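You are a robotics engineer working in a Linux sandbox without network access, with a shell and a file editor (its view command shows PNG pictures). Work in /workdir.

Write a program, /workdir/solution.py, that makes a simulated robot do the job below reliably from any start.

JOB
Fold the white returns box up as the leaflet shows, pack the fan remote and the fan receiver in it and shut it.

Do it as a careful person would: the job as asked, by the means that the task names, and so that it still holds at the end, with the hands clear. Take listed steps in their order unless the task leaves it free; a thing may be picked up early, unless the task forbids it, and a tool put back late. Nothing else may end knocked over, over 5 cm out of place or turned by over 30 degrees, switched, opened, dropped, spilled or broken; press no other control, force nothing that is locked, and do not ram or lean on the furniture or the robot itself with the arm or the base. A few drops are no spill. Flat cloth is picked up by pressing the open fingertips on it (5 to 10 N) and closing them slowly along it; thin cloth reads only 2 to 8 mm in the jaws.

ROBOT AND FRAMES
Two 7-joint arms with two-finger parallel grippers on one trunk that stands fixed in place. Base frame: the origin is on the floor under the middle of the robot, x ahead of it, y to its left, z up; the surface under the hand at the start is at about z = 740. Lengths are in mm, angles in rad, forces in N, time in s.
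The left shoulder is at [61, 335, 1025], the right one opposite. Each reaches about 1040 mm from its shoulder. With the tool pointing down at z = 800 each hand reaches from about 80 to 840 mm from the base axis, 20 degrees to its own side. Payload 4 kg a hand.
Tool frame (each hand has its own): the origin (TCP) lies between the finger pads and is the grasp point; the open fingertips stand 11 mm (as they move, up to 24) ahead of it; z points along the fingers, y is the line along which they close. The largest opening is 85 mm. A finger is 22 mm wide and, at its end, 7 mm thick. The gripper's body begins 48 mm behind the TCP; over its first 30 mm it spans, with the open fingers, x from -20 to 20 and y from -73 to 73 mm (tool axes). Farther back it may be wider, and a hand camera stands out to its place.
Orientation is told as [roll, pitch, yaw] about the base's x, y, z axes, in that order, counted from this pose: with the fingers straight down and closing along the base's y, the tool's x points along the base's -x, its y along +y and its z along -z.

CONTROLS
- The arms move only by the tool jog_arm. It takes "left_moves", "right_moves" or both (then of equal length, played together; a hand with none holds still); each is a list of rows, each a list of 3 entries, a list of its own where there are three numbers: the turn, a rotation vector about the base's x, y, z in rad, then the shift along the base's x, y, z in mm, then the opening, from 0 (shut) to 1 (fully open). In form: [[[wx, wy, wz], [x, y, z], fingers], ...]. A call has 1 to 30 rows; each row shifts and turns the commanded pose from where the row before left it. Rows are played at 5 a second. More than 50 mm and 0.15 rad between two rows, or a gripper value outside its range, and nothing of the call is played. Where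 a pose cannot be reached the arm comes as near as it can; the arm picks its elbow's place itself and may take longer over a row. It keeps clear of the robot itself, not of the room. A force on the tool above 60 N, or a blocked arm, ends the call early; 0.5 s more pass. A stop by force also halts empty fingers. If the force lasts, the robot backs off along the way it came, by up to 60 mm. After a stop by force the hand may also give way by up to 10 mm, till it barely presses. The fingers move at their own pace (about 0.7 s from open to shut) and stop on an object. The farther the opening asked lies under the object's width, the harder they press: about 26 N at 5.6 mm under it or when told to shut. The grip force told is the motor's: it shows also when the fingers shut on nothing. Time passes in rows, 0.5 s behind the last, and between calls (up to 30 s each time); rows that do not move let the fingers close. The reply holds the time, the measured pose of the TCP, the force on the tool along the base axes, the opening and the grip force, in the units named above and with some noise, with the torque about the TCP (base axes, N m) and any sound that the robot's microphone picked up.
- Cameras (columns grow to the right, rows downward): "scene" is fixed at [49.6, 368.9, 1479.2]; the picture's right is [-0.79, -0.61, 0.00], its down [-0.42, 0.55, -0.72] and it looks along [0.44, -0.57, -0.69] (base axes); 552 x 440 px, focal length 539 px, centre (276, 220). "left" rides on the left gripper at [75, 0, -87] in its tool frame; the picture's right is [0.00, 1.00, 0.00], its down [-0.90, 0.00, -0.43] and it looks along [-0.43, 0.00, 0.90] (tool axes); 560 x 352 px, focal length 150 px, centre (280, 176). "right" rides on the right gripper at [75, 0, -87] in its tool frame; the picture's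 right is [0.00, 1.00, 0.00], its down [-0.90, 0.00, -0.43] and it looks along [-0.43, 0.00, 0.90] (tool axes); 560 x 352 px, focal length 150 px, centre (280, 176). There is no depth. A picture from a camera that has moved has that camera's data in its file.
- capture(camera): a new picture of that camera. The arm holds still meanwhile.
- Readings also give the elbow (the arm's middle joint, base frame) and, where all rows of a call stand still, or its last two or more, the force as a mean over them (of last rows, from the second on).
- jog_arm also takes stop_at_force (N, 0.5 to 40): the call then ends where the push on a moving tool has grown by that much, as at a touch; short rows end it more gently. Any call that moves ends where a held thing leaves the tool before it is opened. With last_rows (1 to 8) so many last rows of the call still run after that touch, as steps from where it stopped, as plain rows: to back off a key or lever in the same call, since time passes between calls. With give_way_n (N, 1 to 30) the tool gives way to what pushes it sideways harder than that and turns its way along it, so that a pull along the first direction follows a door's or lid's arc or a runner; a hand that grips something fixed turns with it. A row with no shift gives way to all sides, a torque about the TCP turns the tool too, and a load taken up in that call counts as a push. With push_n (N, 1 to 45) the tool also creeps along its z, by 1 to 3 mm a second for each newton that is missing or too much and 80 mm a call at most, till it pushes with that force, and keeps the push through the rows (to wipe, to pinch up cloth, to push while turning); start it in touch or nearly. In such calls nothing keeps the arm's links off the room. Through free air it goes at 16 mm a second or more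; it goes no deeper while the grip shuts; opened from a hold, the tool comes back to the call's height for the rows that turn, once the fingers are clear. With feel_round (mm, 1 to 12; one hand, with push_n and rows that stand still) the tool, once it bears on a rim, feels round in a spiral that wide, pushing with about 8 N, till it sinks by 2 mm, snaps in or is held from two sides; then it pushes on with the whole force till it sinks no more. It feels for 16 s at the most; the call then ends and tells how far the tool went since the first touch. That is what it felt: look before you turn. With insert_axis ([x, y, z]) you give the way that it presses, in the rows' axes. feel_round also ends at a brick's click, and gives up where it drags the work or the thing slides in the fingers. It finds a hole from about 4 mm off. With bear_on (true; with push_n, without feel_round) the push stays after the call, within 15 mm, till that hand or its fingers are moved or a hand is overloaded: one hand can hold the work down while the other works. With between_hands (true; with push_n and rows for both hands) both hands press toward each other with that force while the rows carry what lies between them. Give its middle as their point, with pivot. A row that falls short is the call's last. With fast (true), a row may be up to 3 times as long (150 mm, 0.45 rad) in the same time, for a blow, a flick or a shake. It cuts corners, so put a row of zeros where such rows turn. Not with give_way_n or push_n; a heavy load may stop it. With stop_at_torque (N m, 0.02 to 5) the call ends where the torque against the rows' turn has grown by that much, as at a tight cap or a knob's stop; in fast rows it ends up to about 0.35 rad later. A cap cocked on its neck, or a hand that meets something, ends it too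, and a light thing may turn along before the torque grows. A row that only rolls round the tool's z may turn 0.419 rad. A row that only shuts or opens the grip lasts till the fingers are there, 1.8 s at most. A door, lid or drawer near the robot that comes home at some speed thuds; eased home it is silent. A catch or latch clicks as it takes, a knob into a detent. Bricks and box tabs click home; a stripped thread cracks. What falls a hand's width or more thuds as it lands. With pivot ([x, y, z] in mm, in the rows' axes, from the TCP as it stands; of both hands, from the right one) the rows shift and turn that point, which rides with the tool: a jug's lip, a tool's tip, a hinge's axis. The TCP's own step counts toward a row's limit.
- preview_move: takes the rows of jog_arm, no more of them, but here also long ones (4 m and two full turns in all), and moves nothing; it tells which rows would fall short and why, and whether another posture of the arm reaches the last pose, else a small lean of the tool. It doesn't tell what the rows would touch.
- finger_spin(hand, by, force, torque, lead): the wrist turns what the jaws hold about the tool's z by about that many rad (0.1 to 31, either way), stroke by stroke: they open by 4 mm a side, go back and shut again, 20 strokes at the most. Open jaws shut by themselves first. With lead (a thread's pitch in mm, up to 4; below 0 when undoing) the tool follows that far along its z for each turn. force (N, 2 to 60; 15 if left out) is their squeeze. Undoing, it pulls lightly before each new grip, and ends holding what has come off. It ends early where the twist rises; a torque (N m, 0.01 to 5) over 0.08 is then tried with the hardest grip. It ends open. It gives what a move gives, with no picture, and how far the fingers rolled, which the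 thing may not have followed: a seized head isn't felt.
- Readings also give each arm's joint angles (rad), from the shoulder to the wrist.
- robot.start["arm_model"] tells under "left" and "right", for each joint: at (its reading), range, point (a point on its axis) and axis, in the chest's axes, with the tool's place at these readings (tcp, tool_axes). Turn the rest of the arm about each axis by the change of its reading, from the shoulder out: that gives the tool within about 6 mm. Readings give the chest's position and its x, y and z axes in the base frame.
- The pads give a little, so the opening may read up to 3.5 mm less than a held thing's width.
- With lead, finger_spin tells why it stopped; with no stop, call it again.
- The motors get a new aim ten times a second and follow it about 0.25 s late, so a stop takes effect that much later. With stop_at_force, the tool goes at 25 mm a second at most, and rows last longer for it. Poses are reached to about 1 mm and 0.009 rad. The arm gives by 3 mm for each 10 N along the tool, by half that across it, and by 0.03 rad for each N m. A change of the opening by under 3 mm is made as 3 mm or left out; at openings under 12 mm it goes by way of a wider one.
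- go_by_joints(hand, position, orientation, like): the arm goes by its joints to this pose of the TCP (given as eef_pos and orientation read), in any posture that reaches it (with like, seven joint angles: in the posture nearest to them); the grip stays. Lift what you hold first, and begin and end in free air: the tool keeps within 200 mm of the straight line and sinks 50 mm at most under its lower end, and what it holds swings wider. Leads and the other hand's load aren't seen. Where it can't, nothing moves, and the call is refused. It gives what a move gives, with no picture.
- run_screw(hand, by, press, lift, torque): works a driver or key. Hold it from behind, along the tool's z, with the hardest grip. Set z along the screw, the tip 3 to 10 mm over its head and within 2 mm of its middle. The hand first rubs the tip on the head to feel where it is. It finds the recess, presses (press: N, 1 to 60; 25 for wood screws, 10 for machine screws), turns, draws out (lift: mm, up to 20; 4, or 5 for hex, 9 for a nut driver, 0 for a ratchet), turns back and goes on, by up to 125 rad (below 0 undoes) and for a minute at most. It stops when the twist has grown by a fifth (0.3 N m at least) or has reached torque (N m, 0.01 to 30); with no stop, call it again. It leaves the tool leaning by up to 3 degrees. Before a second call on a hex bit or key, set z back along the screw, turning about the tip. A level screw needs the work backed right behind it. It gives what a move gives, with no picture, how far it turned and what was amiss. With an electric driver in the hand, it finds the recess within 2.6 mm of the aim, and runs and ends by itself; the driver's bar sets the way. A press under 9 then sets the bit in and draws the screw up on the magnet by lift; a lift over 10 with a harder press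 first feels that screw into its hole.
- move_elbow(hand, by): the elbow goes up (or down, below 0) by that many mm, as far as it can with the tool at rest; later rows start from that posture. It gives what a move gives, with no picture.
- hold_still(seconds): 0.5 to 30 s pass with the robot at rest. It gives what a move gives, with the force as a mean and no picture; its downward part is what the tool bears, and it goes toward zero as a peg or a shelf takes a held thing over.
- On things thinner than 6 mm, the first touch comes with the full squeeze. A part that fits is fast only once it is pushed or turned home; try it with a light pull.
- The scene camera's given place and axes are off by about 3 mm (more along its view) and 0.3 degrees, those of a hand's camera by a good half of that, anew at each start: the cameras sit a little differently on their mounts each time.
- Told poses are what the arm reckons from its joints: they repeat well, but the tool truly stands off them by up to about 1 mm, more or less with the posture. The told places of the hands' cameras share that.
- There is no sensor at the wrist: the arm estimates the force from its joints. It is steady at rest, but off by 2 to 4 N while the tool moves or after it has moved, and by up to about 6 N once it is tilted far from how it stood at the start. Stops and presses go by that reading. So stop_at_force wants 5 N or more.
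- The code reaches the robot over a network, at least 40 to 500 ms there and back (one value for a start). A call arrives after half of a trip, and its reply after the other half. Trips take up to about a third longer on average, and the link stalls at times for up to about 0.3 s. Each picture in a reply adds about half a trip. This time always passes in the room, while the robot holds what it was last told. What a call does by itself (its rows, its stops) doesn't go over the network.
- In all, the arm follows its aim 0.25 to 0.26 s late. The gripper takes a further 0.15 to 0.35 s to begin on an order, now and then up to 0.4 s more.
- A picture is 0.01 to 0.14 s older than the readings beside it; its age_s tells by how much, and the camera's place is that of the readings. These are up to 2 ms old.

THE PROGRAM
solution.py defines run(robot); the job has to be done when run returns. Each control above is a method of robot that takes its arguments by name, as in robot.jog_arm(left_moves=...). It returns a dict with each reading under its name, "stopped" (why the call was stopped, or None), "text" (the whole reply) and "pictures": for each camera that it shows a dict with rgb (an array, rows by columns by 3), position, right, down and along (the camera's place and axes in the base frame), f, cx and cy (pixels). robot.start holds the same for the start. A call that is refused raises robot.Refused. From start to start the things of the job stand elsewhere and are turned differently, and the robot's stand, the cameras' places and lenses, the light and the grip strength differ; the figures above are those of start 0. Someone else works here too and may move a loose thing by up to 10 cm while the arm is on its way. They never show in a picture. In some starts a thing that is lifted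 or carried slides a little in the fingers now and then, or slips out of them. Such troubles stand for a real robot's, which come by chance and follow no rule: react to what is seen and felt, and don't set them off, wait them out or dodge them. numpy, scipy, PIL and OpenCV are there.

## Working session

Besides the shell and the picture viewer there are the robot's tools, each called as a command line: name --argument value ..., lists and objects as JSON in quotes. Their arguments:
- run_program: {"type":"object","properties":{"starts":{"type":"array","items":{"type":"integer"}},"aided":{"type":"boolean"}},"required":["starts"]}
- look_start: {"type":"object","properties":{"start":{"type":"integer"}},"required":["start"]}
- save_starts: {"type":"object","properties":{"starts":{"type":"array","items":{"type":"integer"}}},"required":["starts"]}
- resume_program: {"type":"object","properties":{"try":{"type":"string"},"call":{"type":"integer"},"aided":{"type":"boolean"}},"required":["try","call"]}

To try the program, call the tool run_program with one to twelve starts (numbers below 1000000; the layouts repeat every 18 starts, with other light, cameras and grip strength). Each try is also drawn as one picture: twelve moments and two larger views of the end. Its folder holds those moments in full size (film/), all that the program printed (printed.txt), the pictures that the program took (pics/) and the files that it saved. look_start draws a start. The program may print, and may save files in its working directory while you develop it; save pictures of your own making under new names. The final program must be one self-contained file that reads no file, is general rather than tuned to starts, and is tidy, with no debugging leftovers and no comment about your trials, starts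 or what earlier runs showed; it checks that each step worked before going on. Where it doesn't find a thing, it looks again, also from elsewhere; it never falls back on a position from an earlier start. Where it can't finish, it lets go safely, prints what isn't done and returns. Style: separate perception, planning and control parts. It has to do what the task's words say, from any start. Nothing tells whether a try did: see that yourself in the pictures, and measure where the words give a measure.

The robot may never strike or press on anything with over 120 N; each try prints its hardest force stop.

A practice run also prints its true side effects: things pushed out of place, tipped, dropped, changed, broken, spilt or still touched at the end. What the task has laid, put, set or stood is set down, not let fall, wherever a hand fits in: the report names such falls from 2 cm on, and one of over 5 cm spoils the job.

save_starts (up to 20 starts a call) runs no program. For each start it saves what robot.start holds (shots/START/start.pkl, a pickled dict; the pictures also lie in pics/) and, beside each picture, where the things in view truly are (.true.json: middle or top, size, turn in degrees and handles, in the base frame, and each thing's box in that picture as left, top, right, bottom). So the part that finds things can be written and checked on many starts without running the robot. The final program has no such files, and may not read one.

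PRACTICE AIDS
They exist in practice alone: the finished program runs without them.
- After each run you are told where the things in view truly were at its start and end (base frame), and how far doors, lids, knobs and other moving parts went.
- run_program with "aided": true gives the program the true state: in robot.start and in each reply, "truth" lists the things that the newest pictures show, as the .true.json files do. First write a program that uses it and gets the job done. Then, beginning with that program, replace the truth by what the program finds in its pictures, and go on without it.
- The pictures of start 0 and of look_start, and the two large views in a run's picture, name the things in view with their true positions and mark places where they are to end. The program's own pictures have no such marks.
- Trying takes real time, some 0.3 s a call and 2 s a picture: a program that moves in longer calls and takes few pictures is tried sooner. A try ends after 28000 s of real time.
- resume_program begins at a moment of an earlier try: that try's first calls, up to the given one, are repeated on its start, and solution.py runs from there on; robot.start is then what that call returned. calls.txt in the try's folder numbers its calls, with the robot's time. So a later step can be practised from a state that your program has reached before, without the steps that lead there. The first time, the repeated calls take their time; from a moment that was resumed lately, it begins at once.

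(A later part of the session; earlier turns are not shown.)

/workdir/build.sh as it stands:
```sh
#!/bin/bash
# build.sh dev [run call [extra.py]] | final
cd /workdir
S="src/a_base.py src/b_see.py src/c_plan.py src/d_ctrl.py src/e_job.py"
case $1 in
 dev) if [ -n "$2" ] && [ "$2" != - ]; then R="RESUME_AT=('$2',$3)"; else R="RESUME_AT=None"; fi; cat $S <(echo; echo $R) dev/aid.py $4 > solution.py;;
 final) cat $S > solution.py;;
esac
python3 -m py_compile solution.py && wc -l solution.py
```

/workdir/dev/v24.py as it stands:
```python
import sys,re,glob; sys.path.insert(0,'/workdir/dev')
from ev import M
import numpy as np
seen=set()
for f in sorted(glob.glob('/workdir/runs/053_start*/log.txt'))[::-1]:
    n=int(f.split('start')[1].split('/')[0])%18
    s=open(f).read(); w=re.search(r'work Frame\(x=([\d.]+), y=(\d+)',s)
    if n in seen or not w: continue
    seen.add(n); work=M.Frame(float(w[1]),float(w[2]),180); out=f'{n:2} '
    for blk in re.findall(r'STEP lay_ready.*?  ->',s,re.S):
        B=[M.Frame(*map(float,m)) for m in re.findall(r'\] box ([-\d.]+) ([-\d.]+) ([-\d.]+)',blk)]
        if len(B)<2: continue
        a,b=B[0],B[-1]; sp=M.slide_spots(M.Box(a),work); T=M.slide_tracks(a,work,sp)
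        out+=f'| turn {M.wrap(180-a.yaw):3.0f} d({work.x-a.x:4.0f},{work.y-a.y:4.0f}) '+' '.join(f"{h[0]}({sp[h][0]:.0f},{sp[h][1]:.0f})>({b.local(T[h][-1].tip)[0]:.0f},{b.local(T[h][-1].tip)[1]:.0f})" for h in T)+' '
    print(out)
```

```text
truly, parts that move: white returns box back wall turns from 90 (shut) to 0 (open) degrees: -0 at the start, -0 to 90.5 on the way, 87.6 at the end; white returns box left side turns from 90 (shut) to 0 (open) degrees: -0 at the start, -0 to 140 on the way, 89.2 at the end; white returns box left back ear turns from 90 (shut) to 0 (open) degrees: 0 at the start, -11 to 172 on the way, 89.4 at the end; white returns box front wall turns from 90 (shut) to 0 (open) degrees: -0 at the start, -0 to 90.6 on the way, 89.5 at the end; white returns box right side turns from 90 (shut) to 0 (open) degrees: -0 at the start, -0 to 139.6 on the way, 89.2 at the end; white returns box left front ear turns from 90 (shut) to 0 (open) degrees: -0 at the start, -11 to 172 on the way, 89.6 at the end; white returns box right back ear turns from 90 (shut) to 0 (open) degrees: 0 at the start, -10.3 to 172 on the way, 89.4 at the end; white returns box wall top turns from 90 (shut) to 0 (open) degrees: -0 at the start, -0.1 to 86.2 on the way, 84.9 at the end
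retry lay_ready  0 # 37
The box is folded, packed and shut.
real 2652 angles

start 119: the program ran to its end; ended at 548 s after 232 calls; force stops 0; side effects: none; picture: runs/053_start119/film.png
truly, at the start (base frame, mm): white returns box middle [447.0, -336.0, 741.0], turned 179.0 degrees; fan remote middle [427.0, -88.0, 748.0], turned -52.0 degrees; white returns box inside top [447.0, -338.0, 743.0], turned 179.0 degrees; fan receiver middle [623.0, -18.0, 749.0], turned -42.0 degrees; white returns box left lid wing middle [544.0, -543.0, 741.0], turned to 0.0 degrees (shut 90.0, open 0.0); white returns box lid middle [442.0, -537.0, 741.0], turned to 0.0 degrees (shut 90.0, open 0.0); white returns box lid flap middle [440.0, -630.0, 741.0], turned to 0.0 degrees (shut 90.0, open 0.0); white returns box left back ear middle [557.0, -441.0, 741.0], turned to 0.0 degrees (shut 90.0, open 0.0); white returns box back wall middle [444.0, -439.0, 741.0], turned to -0.0 degrees (shut 90.0, open 0.0); white returns box right lid wing middle [340.0, -538.0, 741.0], turned to 0.0 degrees (shut 90.0, open 0.0); white returns box right back ear middle [331.0, -436.0, 741.0], turned to 0.0 degrees (shut 90.0, open 0.0); white returns box left side middle [560.0, -339.0, 741.0], turned to -0.0 degrees (shut 90.0, open 0.0); white returns box right side middle [334.0, -333.0, 741.0], turned to -0.0 degrees (shut 90.0, open 0.0); box leaflet middle [825.0, -375.0, 873.0], turned -87.0 degrees; white returns box left front ear middle [562.0, -236.0, 741.0], turned to -0.0 degrees (shut 90.0, open 0.0); white returns box front wall middle [449.0, -233.0, 741.0], turned to -0.0 degrees (shut 90.0, open 0.0)
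truly, at the end (base frame, mm): white returns box middle [481.0, -1.0, 741.0], turned -179.0 degrees; white returns box wall top middle [479.0, 72.0, 795.0], turned to 83.6 degrees (shut 90.0, open 0.0); white returns box front wall middle [479.0, 76.0, 768.0], turned to 89.5 degrees (shut 90.0, open 0.0); white returns box lid flap middle [479.0, 65.0, 773.0], turned to 88.6 degrees (shut 90.0, open 0.0); white returns box inner wall middle [479.0, 69.0, 769.0], turned to 95.6 degrees (shut 90.0, open 0.0); white returns box back wall middle [482.0, -78.0, 768.0], turned to 88.5 degrees (shut 90.0, open 0.0); white returns box left front ear middle [537.0, 73.0, 768.0], turned to 89.6 degrees (shut 90.0, open 0.0); white returns box lid middle [481.0, -7.0, 795.0], turned to 91.3 degrees (shut 90.0, open 0.0); white returns box right lid wing middle [399.0, -6.0, 775.0], turned to 90.5 degrees (shut 90.0, open 0.0); white returns box right side middle [394.0, -3.0, 768.0], turned to 89.2 degrees (shut 90.0, open 0.0); white returns box left lid wing middle [562.0, -3.0, 775.0], turned to 91.9 degrees (shut 90.0, open 0.0); white returns box left side middle [567.0, 1.0, 768.0], turned to 89.2 degrees (shut 90.0, open 0.0); box leaflet middle [825.0, -375.0, 873.0], turned -87.0 degrees
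truly, parts that move: white returns box left lid wing turns from 90 (shut) to 0 (open) degrees: 0 at the start, 0 to 167.2 on the way, 91.9 at the end; white returns box lid turns from 90 (shut) to 0 (open) degrees: 0 at the start, 0 to 91.3 on the way, 91.3 at the end; white returns box lid flap turns from 90 (shut) to 0 (open) degrees: 0 at the start, 0 to 105.1 on the way, 88.6 at the end; white returns box left back ear turns from 90 (shut) to 0 (open) degrees: 0 at the start, -10.8 to 172 on the way, 89.5 at the end; white returns box back wall turns from 90 (shut) to 0 (open) degrees: -0 at the start, -0 to 90.5 on the way, 88.5 at the end; white returns box right lid wing turns from 90 (shut) to 0 (open) degrees: 0 at the start, 0 to 164.8 on the way, 90.5 at the end; white returns box right back ear turns from 90 (shut) to 0 (open) degrees: 0 at the start, -10 to 172 on the way, 89.5 at the end; white returns box left side turns from 90 (shut) to 0 (open) degrees: -0 at the start, -0 to 139.9 on the way, 89.2 at the end
  failed: the fan receiver does not stay where it was seen
retry clear_work_place  0 # 7
The box is folded, packed and shut.
real 2408 angles

start 125: the program ran to its end; ended at 570 s after 232 calls; force stops 0; side effects: none; picture: runs/053_start125/film.png
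truly, at the start (base frame, mm): white returns box middle [487.0, -76.0, 741.0], turned 122.0 degrees; fan remote middle [471.0, 224.0, 748.0], turned 179.0 degrees; white returns box inside top [486.0, -76.0, 743.0], turned 122.0 degrees; fan receiver middle [586.0, 247.0, 749.0], turned -79.0 degrees; white returns box left side middle [546.0, -172.0, 741.0], turned to -0.0 degrees (shut 90.0, open 0.0); white returns box left front ear middle [634.0, -118.0, 741.0], turned to -0.0 degrees (shut 90.0, open 0.0); white returns box front wall middle [575.0, -21.0, 741.0], turned to -0.0 degrees (shut 90.0, open 0.0); white returns box left back ear middle [459.0, -226.0, 741.0], turned to 0.0 degrees (shut 90.0, open 0.0); white returns box back wall middle [399.0, -130.0, 741.0], turned to -0.0 degrees (shut 90.0, open 0.0); white returns box wall top middle [601.0, -6.0, 741.0], turned to -0.0 degrees (shut 90.0, open 0.0); white returns box inner wall middle [626.0, 10.0, 741.0], turned to -0.0 degrees (shut 90.0, open 0.0); white returns box right side middle [428.0, 21.0, 741.0], turned to 0.0 degrees (shut 90.0, open 0.0); white returns box right front ear middle [515.0, 74.0, 741.0], turned to -0.0 degrees (shut 90.0, open 0.0); white returns box right back ear middle [341.0, -33.0, 741.0], turned to 0.0 degrees (shut 90.0, open 0.0); white returns box left lid wing middle [366.0, -270.0, 741.0], turned to 0.0 degrees (shut 90.0, open 0.0); white returns box lid middle [316.0, -181.0, 741.0], turned to -0.0 degrees (shut 90.0, open 0.0)
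truly, at the end (base frame, mm): white returns box wall top middle [484.0, 85.0, 795.0], turned to 83.6 degrees (shut 90.0, open 0.0); white returns box lid flap middle [484.0, 76.0, 774.0], turned to 87.8 degrees (shut 90.0, open 0.0); white returns box front wall middle [484.0, 88.0, 768.0], turned to 89.5 degrees (shut 90.0, open 0.0); white returns box inner wall middle [484.0, 81.0, 769.0], turned to 95.6 degrees (shut 90.0, open 0.0); white returns box back wall middle [486.0, -67.0, 768.0], turned to 87.6 degrees (shut 90.0, open 0.0); white returns box lid middle [485.0, 4.0, 795.0], turned to 91.9 degrees (shut 90.0, open 0.0); white returns box right lid wing middle [403.0, 6.0, 775.0], turned to 91.1 degrees (shut 90.0, open 0.0); white returns box right side middle [398.0, 10.0, 768.0], turned to 89.2 degrees (shut 90.0, open 0.0); white returns box left lid wing middle [567.0, 9.0, 775.0], turned to 91.3 degrees (shut 90.0, open 0.0); white returns box left side middle [572.0, 13.0, 768.0], turned to 89.2 degrees (shut 90.0, open 0.0); box leaflet middle [811.0, -249.0, 873.0], turned -103.0 degrees
truly, parts that move: white returns box left side turns from 90 (shut) to 0 (open) degrees: -0 at the start, -0 to 139.4 on the way, 89.2 at the end; white returns box left front ear turns from 90 (shut) to 0 (open) degrees: -0 at the start, -9.9 to 172 on the way, 89.6 at the end; white returns box front wall turns from 90 (shut) to 0 (open) degrees: -0 at the start, -0 to 90.6 on the way, 89.5 at the end; white returns box left back ear turns from 90 (shut) to 0 (open) degrees: 0 at the start, -9.8 to 172 on the way, 89.4 at the end; white returns box back wall turns from 90 (shut) to 0 (open) degrees: -0 at the start, -0 to 90.5 on the way, 87.6 at the end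; white returns box wall top turns from 90 (shut) to 0 (open) degrees: -0 at the start, -0.1 to 84.6 on the way, 83.6 at the end; white returns box inner wall turns from 90 (shut) to 0 (open) degrees: -0 at the start, -0 to 123 on the way, 95.6 at the end; white returns box right side turns from 90 (shut) to 0 (open) degrees: 0 at the start, 0 to 140.1 on the way, 89.2 at the end
retry lay_ready  0 # 37
The box is folded, packed and shut.
real 2602 angles

start 126: the program ran to its end; ended at 495 s after 233 calls; force stops 0; side effects: none; picture: runs/053_start126/film.png
truly, at the start (base frame, mm): white returns box middle [525.0, -221.0, 741.0], turned 139.0 degrees; fan remote middle [618.0, 21.0, 748.0], turned 68.0 degrees; white returns box inside top [524.0, -222.0, 743.0], turned 139.0 degrees; fan receiver middle [406.0, 103.0, 749.0], turned 107.0 degrees; white returns box left back ear middle [544.0, -372.0, 741.0], turned to 0.0 degrees (shut 90.0, open 0.0); white returns box back wall middle [458.0, -299.0, 741.0], turned to -0.0 degrees (shut 90.0, open 0.0); white returns box left lid wing middle [469.0, -442.0, 741.0], turned to 0.0 degrees (shut 90.0, open 0.0); white returns box left side middle [611.0, -294.0, 741.0], turned to -0.0 degrees (shut 90.0, open 0.0); white returns box lid middle [394.0, -373.0, 741.0], turned to 0.0 degrees (shut 90.0, open 0.0); white returns box right back ear middle [373.0, -225.0, 741.0], turned to 0.0 degrees (shut 90.0, open 0.0); white returns box lid flap middle [333.0, -444.0, 741.0], turned to 0.0 degrees (shut 90.0, open 0.0); white returns box right lid wing middle [314.0, -309.0, 741.0], turned to 0.0 degrees (shut 90.0, open 0.0); white returns box left front ear middle [678.0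, -217.0, 741.0], turned to -0.0 degrees (shut 90.0, open 0.0); white returns box right side middle [439.0, -147.0, 741.0], turned to -0.0 degrees (shut 90.0, open 0.0); white returns box front wall middle [592.0, -142.0, 741.0], turned to -0.0 degrees (shut 90.0, open 0.0); white returns box wall top middle [612.0, -120.0, 741.0], turned to -0.0 degrees (shut 90.0, open 0.0)
truly, at the end (base frame, mm): white returns box wall top middle [481.0, 83.0, 795.0], turned to 85.0 degrees (shut 90.0, open 0.0); white returns box front wall middle [481.0, 87.0, 768.0], turned to 89.5 degrees (shut 90.0, open 0.0); white returns box lid flap middle [481.0, 75.0, 772.0], turned to 87.6 degrees (shut 90.0, open 0.0); white returns box inner wall middle [481.0, 80.0, 769.0], turned to 94.2 degrees (shut 90.0, open 0.0); white returns box back wall middle [482.0, -68.0, 768.0], turned to 87.8 degrees (shut 90.0, open 0.0); white returns box lid middle [481.0, 3.0, 794.0], turned to 92.2 degrees (shut 90.0, open 0.0); white returns box right lid wing middle [399.0, 5.0, 774.0], turned to 89.5 degrees (shut 90.0, open 0.0); white returns box right side middle [395.0, 9.0, 768.0], turned to 89.3 degrees (shut 90.0, open 0.0); white returns box left lid wing middle [564.0, 7.0, 774.0], turned to 88.3 degrees (shut 90.0, open 0.0); white returns box left side middle [568.0, 11.0, 768.0], turned to 89.3 degrees (shut 90.0, open 0.0); box leaflet middle [848.0, -296.0, 873.0], turned -94.0 degrees
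truly, parts that move: white returns box left back ear turns from 90 (shut) to 0 (open) degrees: 0 at the start, -8.7 to 172 on the way, 89.5 at the end; white returns box back wall turns from 90 (shut) to 0 (open) degrees: -0 at the start, -0 to 90.5 on the way, 87.8 at the end; white returns box left lid wing turns from 90 (shut) to 0 (open) degrees: 0 at the start, 0 to 163.1 on the way, 88.3 at the end; white returns box left side turns from 90 (shut) to 0 (open) degrees: -0 at the start, -0 to 138.9 on the way, 89.3 at the end; white returns box lid turns from 90 (shut) to 0 (open) degrees: 0 at the start, 0 to 92.2 on the way, 92.2 at the end; white returns box right back ear turns from 90 (shut) to 0 (open) degrees: 0 at the start, -11.9 to 172 on the way, 89.5 at the end; white returns box lid flap turns from 90 (shut) to 0 (open) degrees: 0 at the start, 0 to 105.8 on the way, 87.6 at the end; white returns box right lid wing turns from 90 (shut) to 0 (open) degrees: 0 at the start, 0 to 164.8 on the way, 89.5 at the end
  failed: stopped in row 7 (left hand): the held thing left the tool; the commanded pose i
retry clear_work_place  0 # 25
retry lay_ready  0 # 36
The box is folded, packed and shut.
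real 2334 angles
```

```bash
cd /workdir && ./build.sh final && cp solution.py final_053.py && md5sum solution.py; python3 dev/v24.py | sort -n; for f in runs/053_start*/log.txt; do echo $f $(grep -c "heard.*click" $f) $(grep -o "click" $f | wc -l) $(grep -h "LID=.*FLAP=" $f | tail -1 | grep -o " m0.*") minmatch $(grep -o " box .* m0\.[0-9]*" $f | grep -o "m0\.[0-9]*" | sort | head -3 | tr '\n' ' ') item $(grep " item " $f | grep -o "m-\?[01]\.[0-9]*" | sort | head -2| tr '\n' ' '); done
```

```text
1668 solution.py
7ff688cbc129f6982502d83b034fdd95  solution.py
 0 | turn  40 d( -55, 230) l(-40,-131)>(25,-164) r(0,255)>(-19,231) | turn   8 d( -27,   3) l(-8,-171)>(9,-173) r(0,295)>(-5,294) 
 2 | turn   1 d(  45, 258) l(-1,-126)>(-4,-156) r(0,295)>(0,264) 
 3 | turn -20 d(  50, 418) l(20,-97)>(-5,-161) r(0,295)>(5,234) | turn  -2 d(  10,  17) l(2,-169)>(-1,-173) r(0,295)>(2,290) 
 4 | turn -21 d( -11, 285) l(21,-121)>(-8,-168) r(0,295)>(11,251) | turn  -3 d(  16,  13) l(3,-170)>(-3,-172) r(0,295)>(2,290) 
 5 | turn -28 d(  23, 122) l(28,-150)>(9,-171) r(0,295)>(20,281) 
 6 | turn  -6 d(  52, 221) l(6,-132)>(-2,-156) r(0,295)>(0,272) 
 7 | turn  12 d( -29, 262) l(-12,-125)>(5,-156) r(0,295)>(-2,265) 
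 8 | turn  25 d(-116, 205) l(-25,-135)>(19,-154) r(0,295)>(-1,280) | turn   3 d( -16,  -6) l(-3,-172)>(7,-170) r(0,295)>(1,299) 
 9 | turn  14 d(  80, 344) l(-14,-110)>(-5,-154) r(0,160)>(-7,118) 
10 | turn  38 d(  -9, 207) l(-38,-135)>(36,-165) r(0,160)>(-8,136) | turn  11 d( -30,   5) l(-11,-171)>(12,-173) r(0,295)>(-9,295) 
11 | turn   1 d(  24, 346) l(-1,-110)>(-0,-157) r(0,295)>(1,248) 
17 | turn  58 d( -16,  85) l(-55,-157)>(46,-178) r(0,160)>(-29,154) | turn  17 d( -32,   3) l(-17,-172)>(10,-173) r(0,295)>(-12,297) 
runs/053_start110/log.txt 1 2 m0.62 BW=91 LID=90 FLAP=127 (5.5s) minmatch m0.56 m0.62 m0.67 item m0.47 m0.68
runs/053_start111/log.txt 1 2 m0.60 BW=89 LID=99 FLAP=88 (6.2s) minmatch m0.60 m0.64 m0.69 item m0.56 m0.66
runs/053_start112/log.txt 1 2 m0.60 BW=91 LID=93 FLAP=88 (6.1s) minmatch m0.60 m0.63 m0.70 item m0.50 m0.71
runs/053_start113/log.txt 1 2 m0.61 BW=90 LID=88 FLAP=157 (5.4s) minmatch m0.61 m0.66 m0.69 item m0.51 m0.63
runs/053_start114/log.txt 1 2 m0.70 BW=91 LID=88 FLAP=88 (5.5s) minmatch m0.57 m0.64 m0.65 item m0.68 m0.71
runs/053_start115/log.txt 1 2 m0.71 BW=89 LID=89 FLAP=174 (5.1s) minmatch m0.67 m0.71 m0.73 item m0.63 m0.73
runs/053_start116/log.txt 1 2 m0.72 BW=89 LID=97 FLAP=88 (5.8s) minmatch m0.69 m0.72 m0.72 item m0.54 m0.75
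runs/053_start117/log.txt 1 2 m0.63 BW=92 LID=83 FLAP=141 (4.8s) minmatch m0.63 m0.70 m0.72 item m0.43 m0.63
runs/053_start118/log.txt 1 2 m0.62 BW=91 LID=96 FLAP=88 (6.2s) minmatch m0.62 m0.65 m0.71 item m0.54 m0.70
runs/053_start119/log.txt 1 2 m0.62 BW=92 LID=102 FLAP=66 (5.7s) minmatch m0.56 m0.62 m0.65 item m0.47 m0.70
runs/053_start125/log.txt 1 2 m0.61 BW=89 LID=87 FLAP=137 (6.9s) minmatch m0.03 m0.61 m0.67 item m0.53 m0.63
runs/053_start126/log.txt 1 2 m0.67 BW=90 LID=91 FLAP=147 (5.5s) minmatch m0.66 m0.67 m0.73 item m0.63 m0.63
```

```bash
cd /workdir && ls v | head -40 | tr '\n' ' '
```

```text
(no output)
```

View /workdir/v/leaf0.png

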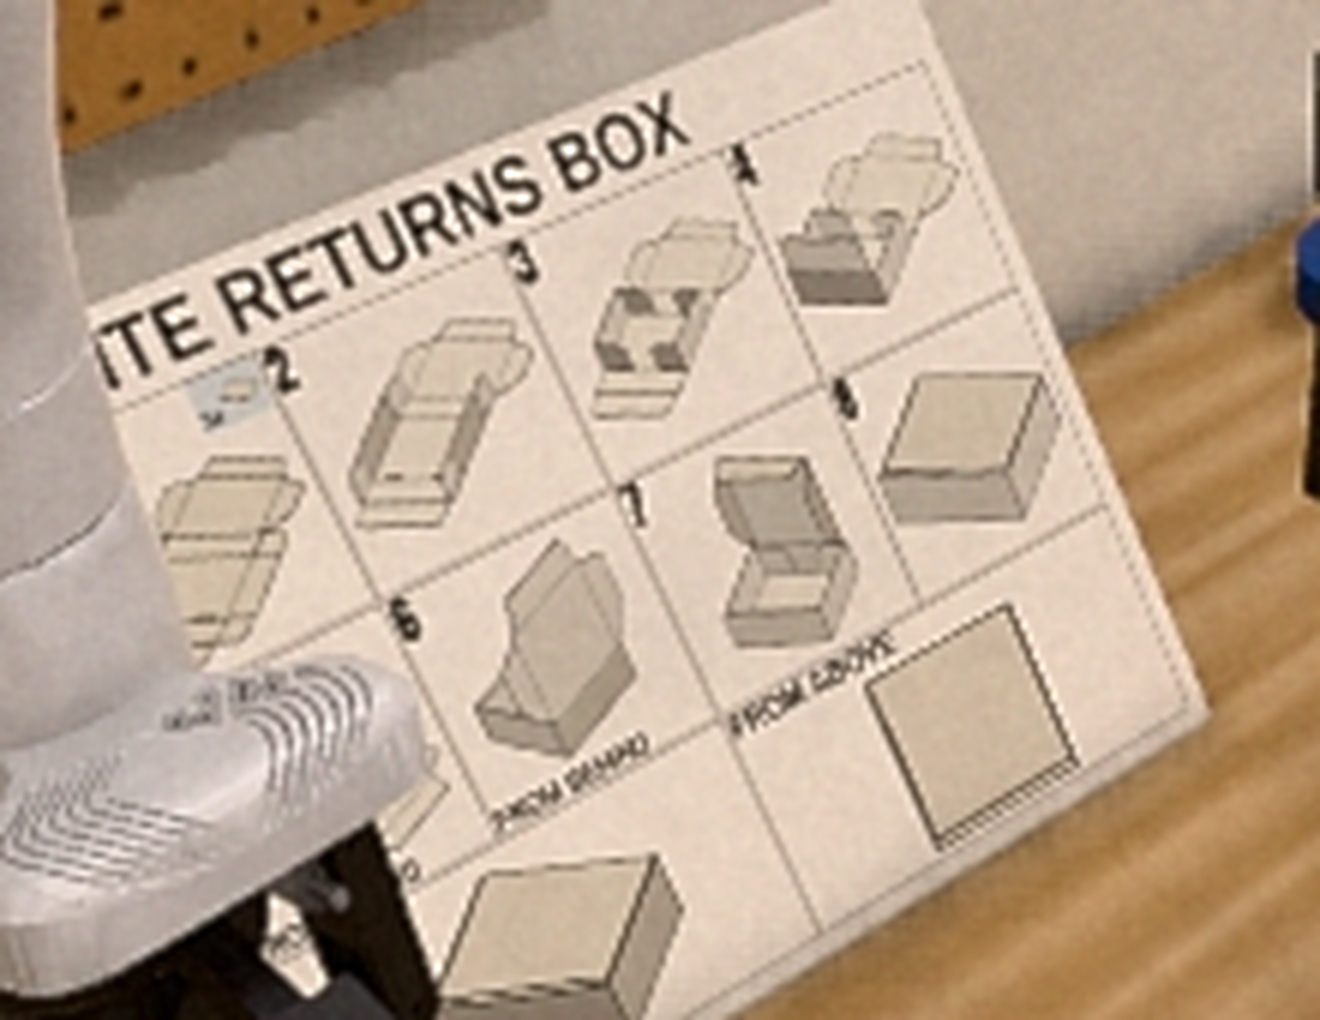

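run_program --starts '[127,128,129,130,132,134,138,139,140,141,142,143]'

```text
start 127: the program ran to its end; ended at 568 s after 232 calls; force stops 0; side effects: none; picture: runs/054_start127/film.png
truly, at the start (base frame, mm): white returns box middle [533.0, -245.0, 741.0], turned 145.0 degrees; fan remote middle [580.0, 7.0, 748.0], turned -75.0 degrees; white returns box inside top [532.0, -246.0, 743.0], turned 145.0 degrees; fan receiver middle [406.0, 124.0, 749.0], turned -164.0 degrees; white returns box back wall middle [475.0, -330.0, 741.0], turned to -0.0 degrees (shut 90.0, open 0.0); white returns box left back ear middle [568.0, -393.0, 741.0], turned to 0.0 degrees (shut 90.0, open 0.0); white returns box left side middle [627.0, -309.0, 741.0], turned to -0.0 degrees (shut 90.0, open 0.0); white returns box lid middle [419.0, -410.0, 741.0], turned to 0.0 degrees (shut 90.0, open 0.0); white returns box left lid wing middle [502.0, -471.0, 741.0], turned to 0.0 degrees (shut 90.0, open 0.0); white returns box right back ear middle [382.0, -265.0, 741.0], turned to 0.0 degrees (shut 90.0, open 0.0); white returns box front wall middle [592.0, -160.0, 741.0], turned to -0.0 degrees (shut 90.0, open 0.0); white returns box right side middle [440.0, -180.0, 741.0], turned to -0.0 degrees (shut 90.0, open 0.0); white returns box left front ear middle [685.0, -224.0, 741.0], turned to -0.0 degrees (shut 90.0, open 0.0); white returns box wall top middle [609.0, -135.0, 741.0], turned to -0.0 degrees (shut 90.0, open 0.0); white returns box right lid wing middle [333.0, -355.0, 741.0], turned to 0.0 degrees (shut 90.0, open 0.0); white returns box inner wall middle [626.0, -111.0, 741.0], turned to -0.0 degrees (shut 90.0, open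 0.0)
truly, at the end (base frame, mm): white returns box wall top middle [484.0, 85.0, 795.0], turned to 84.9 degrees (shut 90.0, open 0.0); white returns box front wall middle [484.0, 88.0, 768.0], turned to 89.5 degrees (shut 90.0, open 0.0); white returns box lid flap middle [484.0, 76.0, 773.0], turned to 87.6 degrees (shut 90.0, open 0.0); white returns box inner wall middle [484.0, 81.0, 769.0], turned to 94.3 degrees (shut 90.0, open 0.0); white returns box back wall middle [485.0, -66.0, 768.0], turned to 87.6 degrees (shut 90.0, open 0.0); white returns box left front ear middle [542.0, 85.0, 768.0], turned to 89.6 degrees (shut 90.0, open 0.0); white returns box lid middle [485.0, 4.0, 795.0], turned to 92.0 degrees (shut 90.0, open 0.0); white returns box right lid wing middle [403.0, 7.0, 775.0], turned to 90.9 degrees (shut 90.0, open 0.0); white returns box right side middle [398.0, 11.0, 768.0], turned to 89.2 degrees (shut 90.0, open 0.0); white returns box left lid wing middle [566.0, 8.0, 775.0], turned to 91.0 degrees (shut 90.0, open 0.0); white returns box left side middle [572.0, 12.0, 768.0], turned to 89.2 degrees (shut 90.0, open 0.0)
truly, parts that move: white returns box back wall turns from 90 (shut) to 0 (open) degrees: -0 at the start, -0 to 90.5 on the way, 87.6 at the end; white returns box left back ear turns from 90 (shut) to 0 (open) degrees: 0 at the start, -10.1 to 172 on the way, 89.4 at the end; white returns box left side turns from 90 (shut) to 0 (open) degrees: -0 at the start, -0 to 139.5 on the way, 89.2 at the end; white returns box lid turns from 90 (shut) to 0 (open) degrees: 0 at the start, -0.2 to 92 on the way, 92 at the end; white returns box left lid wing turns from 90 (shut) to 0 (open) degrees: 0 at the start, 0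 to 164.5 on the way, 91 at the end; white returns box right back ear turns from 90 (shut) to 0 (open) degrees: 0 at the start, -10.7 to 172 on the way, 89.4 at the end; white returns box front wall turns from 90 (shut) to 0 (open) degrees: -0 at the start, -0 to 91.6 on the way, 89.5 at the end; white returns box right side turns from 90 (shut) to 0 (open) degrees: -0 at the start, -0 to 139.8 on the way, 89.2 at the end
The box is folded, packed and shut.

start 128: the program ran to its end; ended at 509 s after 240 calls; force stops 0; side effects: none; picture: runs/054_start128/film.png
truly, at the start (base frame, mm): white returns box middle [410.0, -247.0, 741.0], turned 179.0 degrees; fan remote middle [614.0, 37.0, 748.0], turned 13.0 degrees; white returns box inside top [410.0, -249.0, 743.0], turned 179.0 degrees; fan receiver middle [355.0, 59.0, 749.0], turned 24.0 degrees; white returns box left lid wing middle [510.0, -453.0, 741.0], turned to 0.0 degrees (shut 90.0, open 0.0); box leaflet middle [730.0, -401.0, 873.0], turned -96.0 degrees; white returns box left back ear middle [522.0, -351.0, 741.0], turned to 0.0 degrees (shut 90.0, open 0.0); white returns box lid middle [408.0, -449.0, 741.0], turned to 0.0 degrees (shut 90.0, open 0.0); white returns box back wall middle [409.0, -351.0, 741.0], turned to -0.0 degrees (shut 90.0, open 0.0); white returns box lid flap middle [407.0, -542.0, 741.0], turned to 0.0 degrees (shut 90.0, open 0.0); white returns box left side middle [523.0, -248.0, 741.0], turned to -0.0 degrees (shut 90.0, open 0.0); white returns box right lid wing middle [305.0, -451.0, 741.0], turned to 0.0 degrees (shut 90.0, open 0.0); white returns box right back ear middle [296.0, -349.0, 741.0], turned to 0.0 degrees (shut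 90.0, open 0.0); white returns box left front ear middle [524.0, -146.0, 741.0], turned to -0.0 degrees (shut 90.0, open 0.0); white returns box inner wall middle [411.0, -85.0, 741.0], turned to -0.0 degrees (shut 90.0, open 0.0); white returns box wall top middle [411.0, -114.0, 741.0], turned to -0.0 degrees (shut 90.0, open 0.0)
truly, at the end (base frame, mm): white returns box middle [464.0, 2.0, 742.0], turned 179.0 degrees; fan remote middle [616.0, 279.0, 748.0], turned 90.0 degrees; white returns box inside top [464.0, 0.0, 743.0], turned 179.0 degrees; fan receiver middle [415.0, 279.0, 749.0], turned 90.0 degrees; white returns box right back ear middle [405.0, -71.0, 768.0], turned to 88.6 degrees (shut 90.0, open 0.0); white returns box left back ear middle [520.0, -73.0, 768.0], turned to 88.4 degrees (shut 90.0, open 0.0); white returns box wall top middle [466.0, 76.0, 795.0], turned to 86.8 degrees (shut 90.0, open 0.0); white returns box right side middle [377.0, 4.0, 768.0], turned to 89.2 degrees (shut 90.0, open 0.0); white returns box left side middle [551.0, 0.0, 768.0], turned to 89.2 degrees (shut 90.0, open 0.0); white returns box back wall middle [462.0, -101.0, 742.0], turned to 0.0 degrees (shut 90.0, open 0.0); white returns box inner wall middle [466.0, 72.0, 769.0], turned to 92.4 degrees (shut 90.0, open 0.0); white returns box front wall middle [466.0, 79.0, 768.0], turned to 89.5 degrees (shut 90.0, open 0.0); white returns box left front ear middle [523.0, 74.0, 768.0], turned to 89.6 degrees (shut 90.0, open 0.0); white returns box lid middle [460.0, -199.0, 742.0], turned to -0.0 degrees (shut 90.0, open 0.0); white returns box right lid wing middle [358.0, -200.0, 742.0], turned to 0.0 degrees (shut 90.0, open 0.0); white returns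 box left lid wing middle [562.0, -204.0, 742.0], turned to 0.0 degrees (shut 90.0, open 0.0)
truly, parts that move: white returns box left lid wing turns from 90 (shut) to 0 (open) degrees: 0 at the start, 0 to 0 on the way, 0 at the end; white returns box left back ear turns from 90 (shut) to 0 (open) degrees: 0 at the start, -9.9 to 172 on the way, 88.4 at the end; white returns box lid turns from 90 (shut) to 0 (open) degrees: 0 at the start, -0.3 to 0 on the way, -0 at the end; white returns box back wall turns from 90 (shut) to 0 (open) degrees: -0 at the start, -0 to 0.2 on the way, 0 at the end; white returns box lid flap turns from 90 (shut) to 0 (open) degrees: 0 at the start, 0 to 0.1 on the way, 0.1 at the end; white returns box left side turns from 90 (shut) to 0 (open) degrees: -0 at the start, -0 to 139.4 on the way, 89.2 at the end; white returns box right lid wing turns from 90 (shut) to 0 (open) degrees: 0 at the start, 0 to 0 on the way, 0 at the end; white returns box right back ear turns from 90 (shut) to 0 (open) degrees: 0 at the start, -11.6 to 172 on the way, 88.6 at the end
Could not roll the inner wall over and lock it: it did not come out right.
Not done: roll the inner wall over and lock it; fold up the back wall; fold in the far wing; fold in the near wing; fold in the flap; pack the fan receiver; pack the fan remote; shut the lid.

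start 129: the program ran to its end; ended at 520 s after 231 calls; force stops 0; side effects: none; picture: runs/054_start129/film.png
truly, at the start (base frame, mm): white returns box middle [375.0, -408.0, 741.0], turned -160.0 degrees; fan remote middle [459.0, -66.0, 748.0], turned 89.0 degrees; white returns box inside top [376.0, -410.0, 743.0], turned -160.0 degrees; fan receiver middle [577.0, 136.0, 749.0], turned 109.0 degrees; white returns box back wall middle [410.0, -505.0, 741.0], turned to -0.0 degrees (shut 90.0, open 0.0); white returns box left back ear middle [516.0, -466.0, 741.0], turned to 0.0 degrees (shut 90.0, open 0.0); white returns box left side middle [482.0, -370.0, 741.0], turned to -0.0 degrees (shut 90.0, open 0.0); white returns box right back ear middle [304.0, -543.0, 741.0], turned to 0.0 degrees (shut 90.0, open 0.0); white returns box right side middle [269.0, -446.0, 741.0], turned to -0.0 degrees (shut 90.0, open 0.0); white returns box lid middle [443.0, -598.0, 741.0], turned to 0.0 degrees (shut 90.0, open 0.0); white returns box front wall middle [341.0, -311.0, 741.0], turned to -0.0 degrees (shut 90.0, open 0.0); white returns box left lid wing middle [541.0, -566.0, 741.0], turned to 0.0 degrees (shut 90.0, open 0.0); white returns box left front ear middle [447.0, -273.0, 741.0], turned to -0.0 degrees (shut 90.0, open 0.0); white returns box wall top middle [330.0, -283.0, 741.0], turned to -0.0 degrees (shut 90.0, open 0.0); white returns box right lid wing middle [348.0, -635.0, 741.0], turned to 0.0 degrees (shut 90.0, open 0.0); box leaflet middle [720.0, -309.0, 873.0], turned -86.0 degrees
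truly, at the end (base frame, mm): white returns box wall top middle [429.0, 84.0, 795.0], turned to 83.3 degrees (shut 90.0, open 0.0); white returns box front wall middle [429.0, 88.0, 768.0], turned to 89.5 degrees (shut 90.0, open 0.0); white returns box lid flap middle [429.0, 76.0, 773.0], turned to 87.7 degrees (shut 90.0, open 0.0); white returns box inner wall middle [429.0, 81.0, 769.0], turned to 95.9 degrees (shut 90.0, open 0.0); white returns box back wall middle [430.0, -67.0, 768.0], turned to 87.8 degrees (shut 90.0, open 0.0); white returns box left front ear middle [487.0, 84.0, 768.0], turned to 89.6 degrees (shut 90.0, open 0.0); white returns box lid middle [430.0, 4.0, 795.0], turned to 92.1 degrees (shut 90.0, open 0.0); white returns box right lid wing middle [348.0, 7.0, 774.0], turned to 90.3 degrees (shut 90.0, open 0.0); white returns box right side middle [343.0, 10.0, 768.0], turned to 89.3 degrees (shut 90.0, open 0.0); white returns box left lid wing middle [512.0, 8.0, 774.0], turned to 90.0 degrees (shut 90.0, open 0.0); white returns box left side middle [516.0, 11.0, 768.0], turned to 89.3 degrees (shut 90.0, open 0.0); box leaflet middle [720.0, -309.0, 873.0], turned -86.0 degrees
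truly, parts that move: white returns box back wall turns from 90 (shut) to 0 (open) degrees: -0 at the start, -0 to 90.5 on the way, 87.8 at the end; white returns box left back ear turns from 90 (shut) to 0 (open) degrees: 0 at the start, -11.2 to 172 on the way, 89.5 at the end; white returns box left side turns from 90 (shut) to 0 (open) degrees: -0 at the start, -0 to 140 on the way, 89.3 at the end; white returns box right back ear turns from 90 (shut) to 0 (open) degrees: 0 at the start, -12.6 to 172 on the way, 89.5 at the end; white returns box right side turns from 90 (shut) to 0 (open) degrees: -0 at the start, -0 to 140.7 on the way, 89.3 at the end; white returns box lid turns from 90 (shut) to 0 (open) degrees: 0 at the start, -0.2 to 92.1 on the way, 92.1 at the end; white returns box front wall turns from 90 (shut) to 0 (open) degrees: -0 at the start, -0 to 90.6 on the way, 89.5 at the end; white returns box left lid wing turns from 90 (shut) to 0 (open) degrees: 0 at the start, 0 to 164.6 on the way, 90 at the end
The box is folded, packed and shut.

start 130: the program ran to its end; ended at 549 s after 230 calls; force stops 0; side effects: none; picture: runs/054_start130/film.png
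truly, at the start (base frame, mm): white returns box middle [409.0, -276.0, 741.0], turned -158.0 degrees; fan remote middle [477.0, -4.0, 748.0], turned -112.0 degrees; white returns box inside top [409.0, -277.0, 743.0], turned -158.0 degrees; fan receiver middle [595.0, 105.0, 749.0], turned -131.0 degrees; white returns box left back ear middle [552.0, -329.0, 741.0], turned to 0.0 degrees (shut 90.0, open 0.0); white returns box back wall middle [447.0, -372.0, 741.0], turned to -0.0 degrees (shut 90.0, open 0.0); box leaflet middle [722.0, -387.0, 873.0], turned -73.0 degrees; white returns box left lid wing middle [579.0, -428.0, 741.0], turned to 0.0 degrees (shut 90.0, open 0.0); white returns box left side middle [514.0, -234.0, 741.0], turned to -0.0 degrees (shut 90.0, open 0.0); white returns box lid middle [483.0, -463.0, 741.0], turned to 0.0 degrees (shut 90.0, open 0.0); white returns box right back ear middle [341.0, -413.0, 741.0], turned to 0.0 degrees (shut 90.0, open 0.0); white returns box lid flap middle [517.0, -550.0, 741.0], turned to 0.0 degrees (shut 90.0, open 0.0); white returns box right lid wing middle [389.0, -503.0, 741.0], turned to 0.0 degrees (shut 90.0, open 0.0); white returns box left front ear middle [476.0, -139.0, 741.0], turned to -0.0 degrees (shut 90.0, open 0.0); white returns box right side middle [304.0, -317.0, 741.0], turned to -0.0 degrees (shut 90.0, open 0.0); white returns box front wall middle [371.0, -180.0, 741.0], turned to -0.0 degrees (shut 90.0, open 0.0)
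truly, at the end (base frame, mm): white returns box middle [405.0, 11.0, 741.0], turned -179.0 degrees; white returns box wall top middle [404.0, 85.0, 795.0], turned to 83.7 degrees (shut 90.0, open 0.0); white returns box lid flap middle [404.0, 76.0, 774.0], turned to 88.2 degrees (shut 90.0, open 0.0); white returns box front wall middle [404.0, 88.0, 768.0], turned to 89.5 degrees (shut 90.0, open 0.0); white returns box inner wall middle [404.0, 81.0, 769.0], turned to 95.5 degrees (shut 90.0, open 0.0); white returns box back wall middle [407.0, -66.0, 768.0], turned to 87.8 degrees (shut 90.0, open 0.0); white returns box left front ear middle [461.0, 86.0, 768.0], turned to 89.6 degrees (shut 90.0, open 0.0); white returns box lid middle [406.0, 4.0, 795.0], turned to 91.5 degrees (shut 90.0, open 0.0); white returns box right lid wing middle [323.0, 6.0, 775.0], turned to 90.1 degrees (shut 90.0, open 0.0); white returns box right side middle [319.0, 9.0, 768.0], turned to 89.2 degrees (shut 90.0, open 0.0); white returns box left lid wing middle [487.0, 9.0, 775.0], turned to 90.7 degrees (shut 90.0, open 0.0); white returns box left side middle [492.0, 13.0, 768.0], turned to 89.2 degrees (shut 90.0, open 0.0); box leaflet middle [722.0, -387.0, 873.0], turned -73.0 degrees
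truly, parts that move: white returns box left back ear turns from 90 (shut) to 0 (open) degrees: 0 at the start, -11.8 to 172 on the way, 89.5 at the end; white returns box back wall turns from 90 (shut) to 0 (open) degrees: -0 at the start, -0 to 90.5 on the way, 87.8 at the end; white returns box left lid wing turns from 90 (shut) to 0 (open) degrees: 0 at the start, 0 to 165.4 on the way, 90.7 at the end; white returns box left side turns from 90 (shut) to 0 (open) degrees: -0 at the start, -0 to 140.3 on the way, 89.2 at the end; white returns box lid turns from 90 (shut) to 0 (open) degrees: 0 at the start, -0.3 to 91.5 on the way, 91.5 at the end; white returns box right back ear turns from 90 (shut) to 0 (open) degrees: 0 at the start, -12 to 172 on the way, 89.5 at the end; white returns box lid flap turns from 90 (shut) to 0 (open) degrees: 0 at the start, 0 to 104.5 on the way, 88.2 at the end; white returns box right lid wing turns from 90 (shut) to 0 (open) degrees: 0 at the start, 0 to 164.1 on the way, 90.1 at the end
The box is folded, packed and shut.

start 132: the program ran to its end; ended at 483 s after 224 calls; force stops 0; side effects: none; picture: runs/054_start132/film.png
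truly, at the start (base frame, mm): white returns box middle [385.0, -211.0, 741.0], turned -174.0 degrees; fan remote middle [295.0, 85.0, 748.0], turned 86.0 degrees; white returns box inside top [385.0, -212.0, 743.0], turned -174.0 degrees; fan receiver middle [345.0, 279.0, 749.0], turned -31.0 degrees; white returns box left back ear middle [508.0, -300.0, 741.0], turned to 0.0 degrees (shut 90.0, open 0.0); white returns box left side middle [497.0, -198.0, 741.0], turned to -0.0 degrees (shut 90.0, open 0.0); white returns box back wall middle [396.0, -313.0, 741.0], turned to -0.0 degrees (shut 90.0, open 0.0); box leaflet middle [727.0, -239.0, 873.0], turned -88.0 degrees; white returns box left lid wing middle [509.0, -403.0, 741.0], turned to 0.0 degrees (shut 90.0, open 0.0); white returns box lid middle [407.0, -411.0, 741.0], turned to 0.0 degrees (shut 90.0, open 0.0); white returns box left front ear middle [486.0, -96.0, 741.0], turned to -0.0 degrees (shut 90.0, open 0.0); white returns box inner wall middle [367.0, -49.0, 741.0], turned to -0.0 degrees (shut 90.0, open 0.0); white returns box front wall middle [373.0, -108.0, 741.0], turned to -0.0 degrees (shut 90.0, open 0.0); white returns box right back ear middle [283.0, -325.0, 741.0], turned to 0.0 degrees (shut 90.0, open 0.0); white returns box right side middle [272.0, -223.0, 741.0], turned to -0.0 degrees (shut 90.0, open 0.0); white returns box wall top middle [370.0, -78.0, 741.0], turned to -0.0 degrees (shut 90.0, open 0.0)
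truly, at the end (base frame, mm): white returns box wall top middle [438.0, 91.0, 795.0], turned to 84.8 degrees (shut 90.0, open 0.0); white returns box front wall middle [438.0, 94.0, 768.0], turned to 89.5 degrees (shut 90.0, open 0.0); white returns box inner wall middle [438.0, 87.0, 769.0], turned to 94.4 degrees (shut 90.0, open 0.0); white returns box lid flap middle [439.0, 83.0, 770.0], turned to 86.7 degrees (shut 90.0, open 0.0); white returns box back wall middle [451.0, -60.0, 768.0], turned to 87.9 degrees (shut 90.0, open 0.0); white returns box left front ear middle [495.0, 95.0, 768.0], turned to 89.6 degrees (shut 90.0, open 0.0); white returns box lid middle [445.0, 11.0, 793.0], turned to 93.1 degrees (shut 90.0, open 0.0); white returns box right lid wing middle [363.0, 7.0, 773.0], turned to 89.6 degrees (shut 90.0, open 0.0); white returns box right side middle [358.0, 10.0, 768.0], turned to 89.4 degrees (shut 90.0, open 0.0); white returns box left lid wing middle [526.0, 20.0, 773.0], turned to 89.4 degrees (shut 90.0, open 0.0); white returns box left side middle [531.0, 25.0, 768.0], turned to 89.4 degrees (shut 90.0, open 0.0); box leaflet middle [727.0, -239.0, 873.0], turned -88.0 degrees
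truly, parts that move: white returns box left back ear turns from 90 (shut) to 0 (open) degrees: 0 at the start, -10.1 to 172 on the way, 89.5 at the end; white returns box left side turns from 90 (shut) to 0 (open) degrees: -0 at the start, -0 to 139.5 on the way, 89.4 at the end; white returns box back wall turns from 90 (shut) to 0 (open) degrees: -0 at the start, -0 to 90.5 on the way, 87.9 at the end; white returns box left lid wing turns from 90 (shut) to 0 (open) degrees: 0 at the start, 0 to 165.1 on the way, 89.4 at the end; white returns box lid turns from 90 (shut) to 0 (open) degrees: 0 at the start, 0 to 93.1 on the way, 93.1 at the end; white returns box left front ear turns from 90 (shut) to 0 (open) degrees: -0 at the start, -10.1 to 172 on the way, 89.6 at the end; white returns box inner wall turns from 90 (shut) to 0 (open) degrees: -0 at the start, -0 to 123.9 on the way, 94.4 at the end; white returns box front wall turns from 90 (shut) to 0 (open) degrees: -0 at the start, -0 to 90.5 on the way, 89.5 at the end
The box is folded, packed and shut.

start 134: the program ran to its end; ended at 531 s after 233 calls; force stops 0; side effects: none; picture: runs/054_start134/film.png
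truly, at the start (base frame, mm): white returns box middle [587.0, -195.0, 741.0], turned 155.0 degrees; fan remote middle [725.0, 81.0, 748.0], turned -100.0 degrees; white returns box inside top [587.0, -197.0, 743.0], turned 155.0 degrees; fan receiver middle [532.0, 200.0, 749.0], turned -32.0 degrees; white returns box lid middle [501.0, -377.0, 741.0], turned to 0.0 degrees (shut 90.0, open 0.0); white returns box back wall middle [543.0, -288.0, 741.0], turned to -0.0 degrees (shut 90.0, open 0.0); white returns box left lid wing middle [592.0, -424.0, 741.0], turned to 0.0 degrees (shut 90.0, open 0.0); white returns box right lid wing middle [407.0, -336.0, 741.0], turned to 0.0 degrees (shut 90.0, open 0.0); white returns box left back ear middle [645.0, -336.0, 741.0], turned to 0.0 degrees (shut 90.0, open 0.0); white returns box right back ear middle [441.0, -239.0, 741.0], turned to 0.0 degrees (shut 90.0, open 0.0); white returns box lid flap middle [461.0, -461.0, 741.0], turned to 0.0 degrees (shut 90.0, open 0.0); white returns box left side middle [690.0, -244.0, 741.0], turned to -0.0 degrees (shut 90.0, open 0.0); white returns box right side middle [485.0, -146.0, 741.0], turned to -0.0 degrees (shut 90.0, open 0.0); white returns box front wall middle [632.0, -102.0, 741.0], turned to -0.0 degrees (shut 90.0, open 0.0); white returns box left front ear middle [733.0, -151.0, 741.0], turned to -0.0 degrees (shut 90.0, open 0.0); white returns box right front ear middle [529.0, -54.0, 741.0], turned to -0.0 degrees (shut 90.0, open 0.0)
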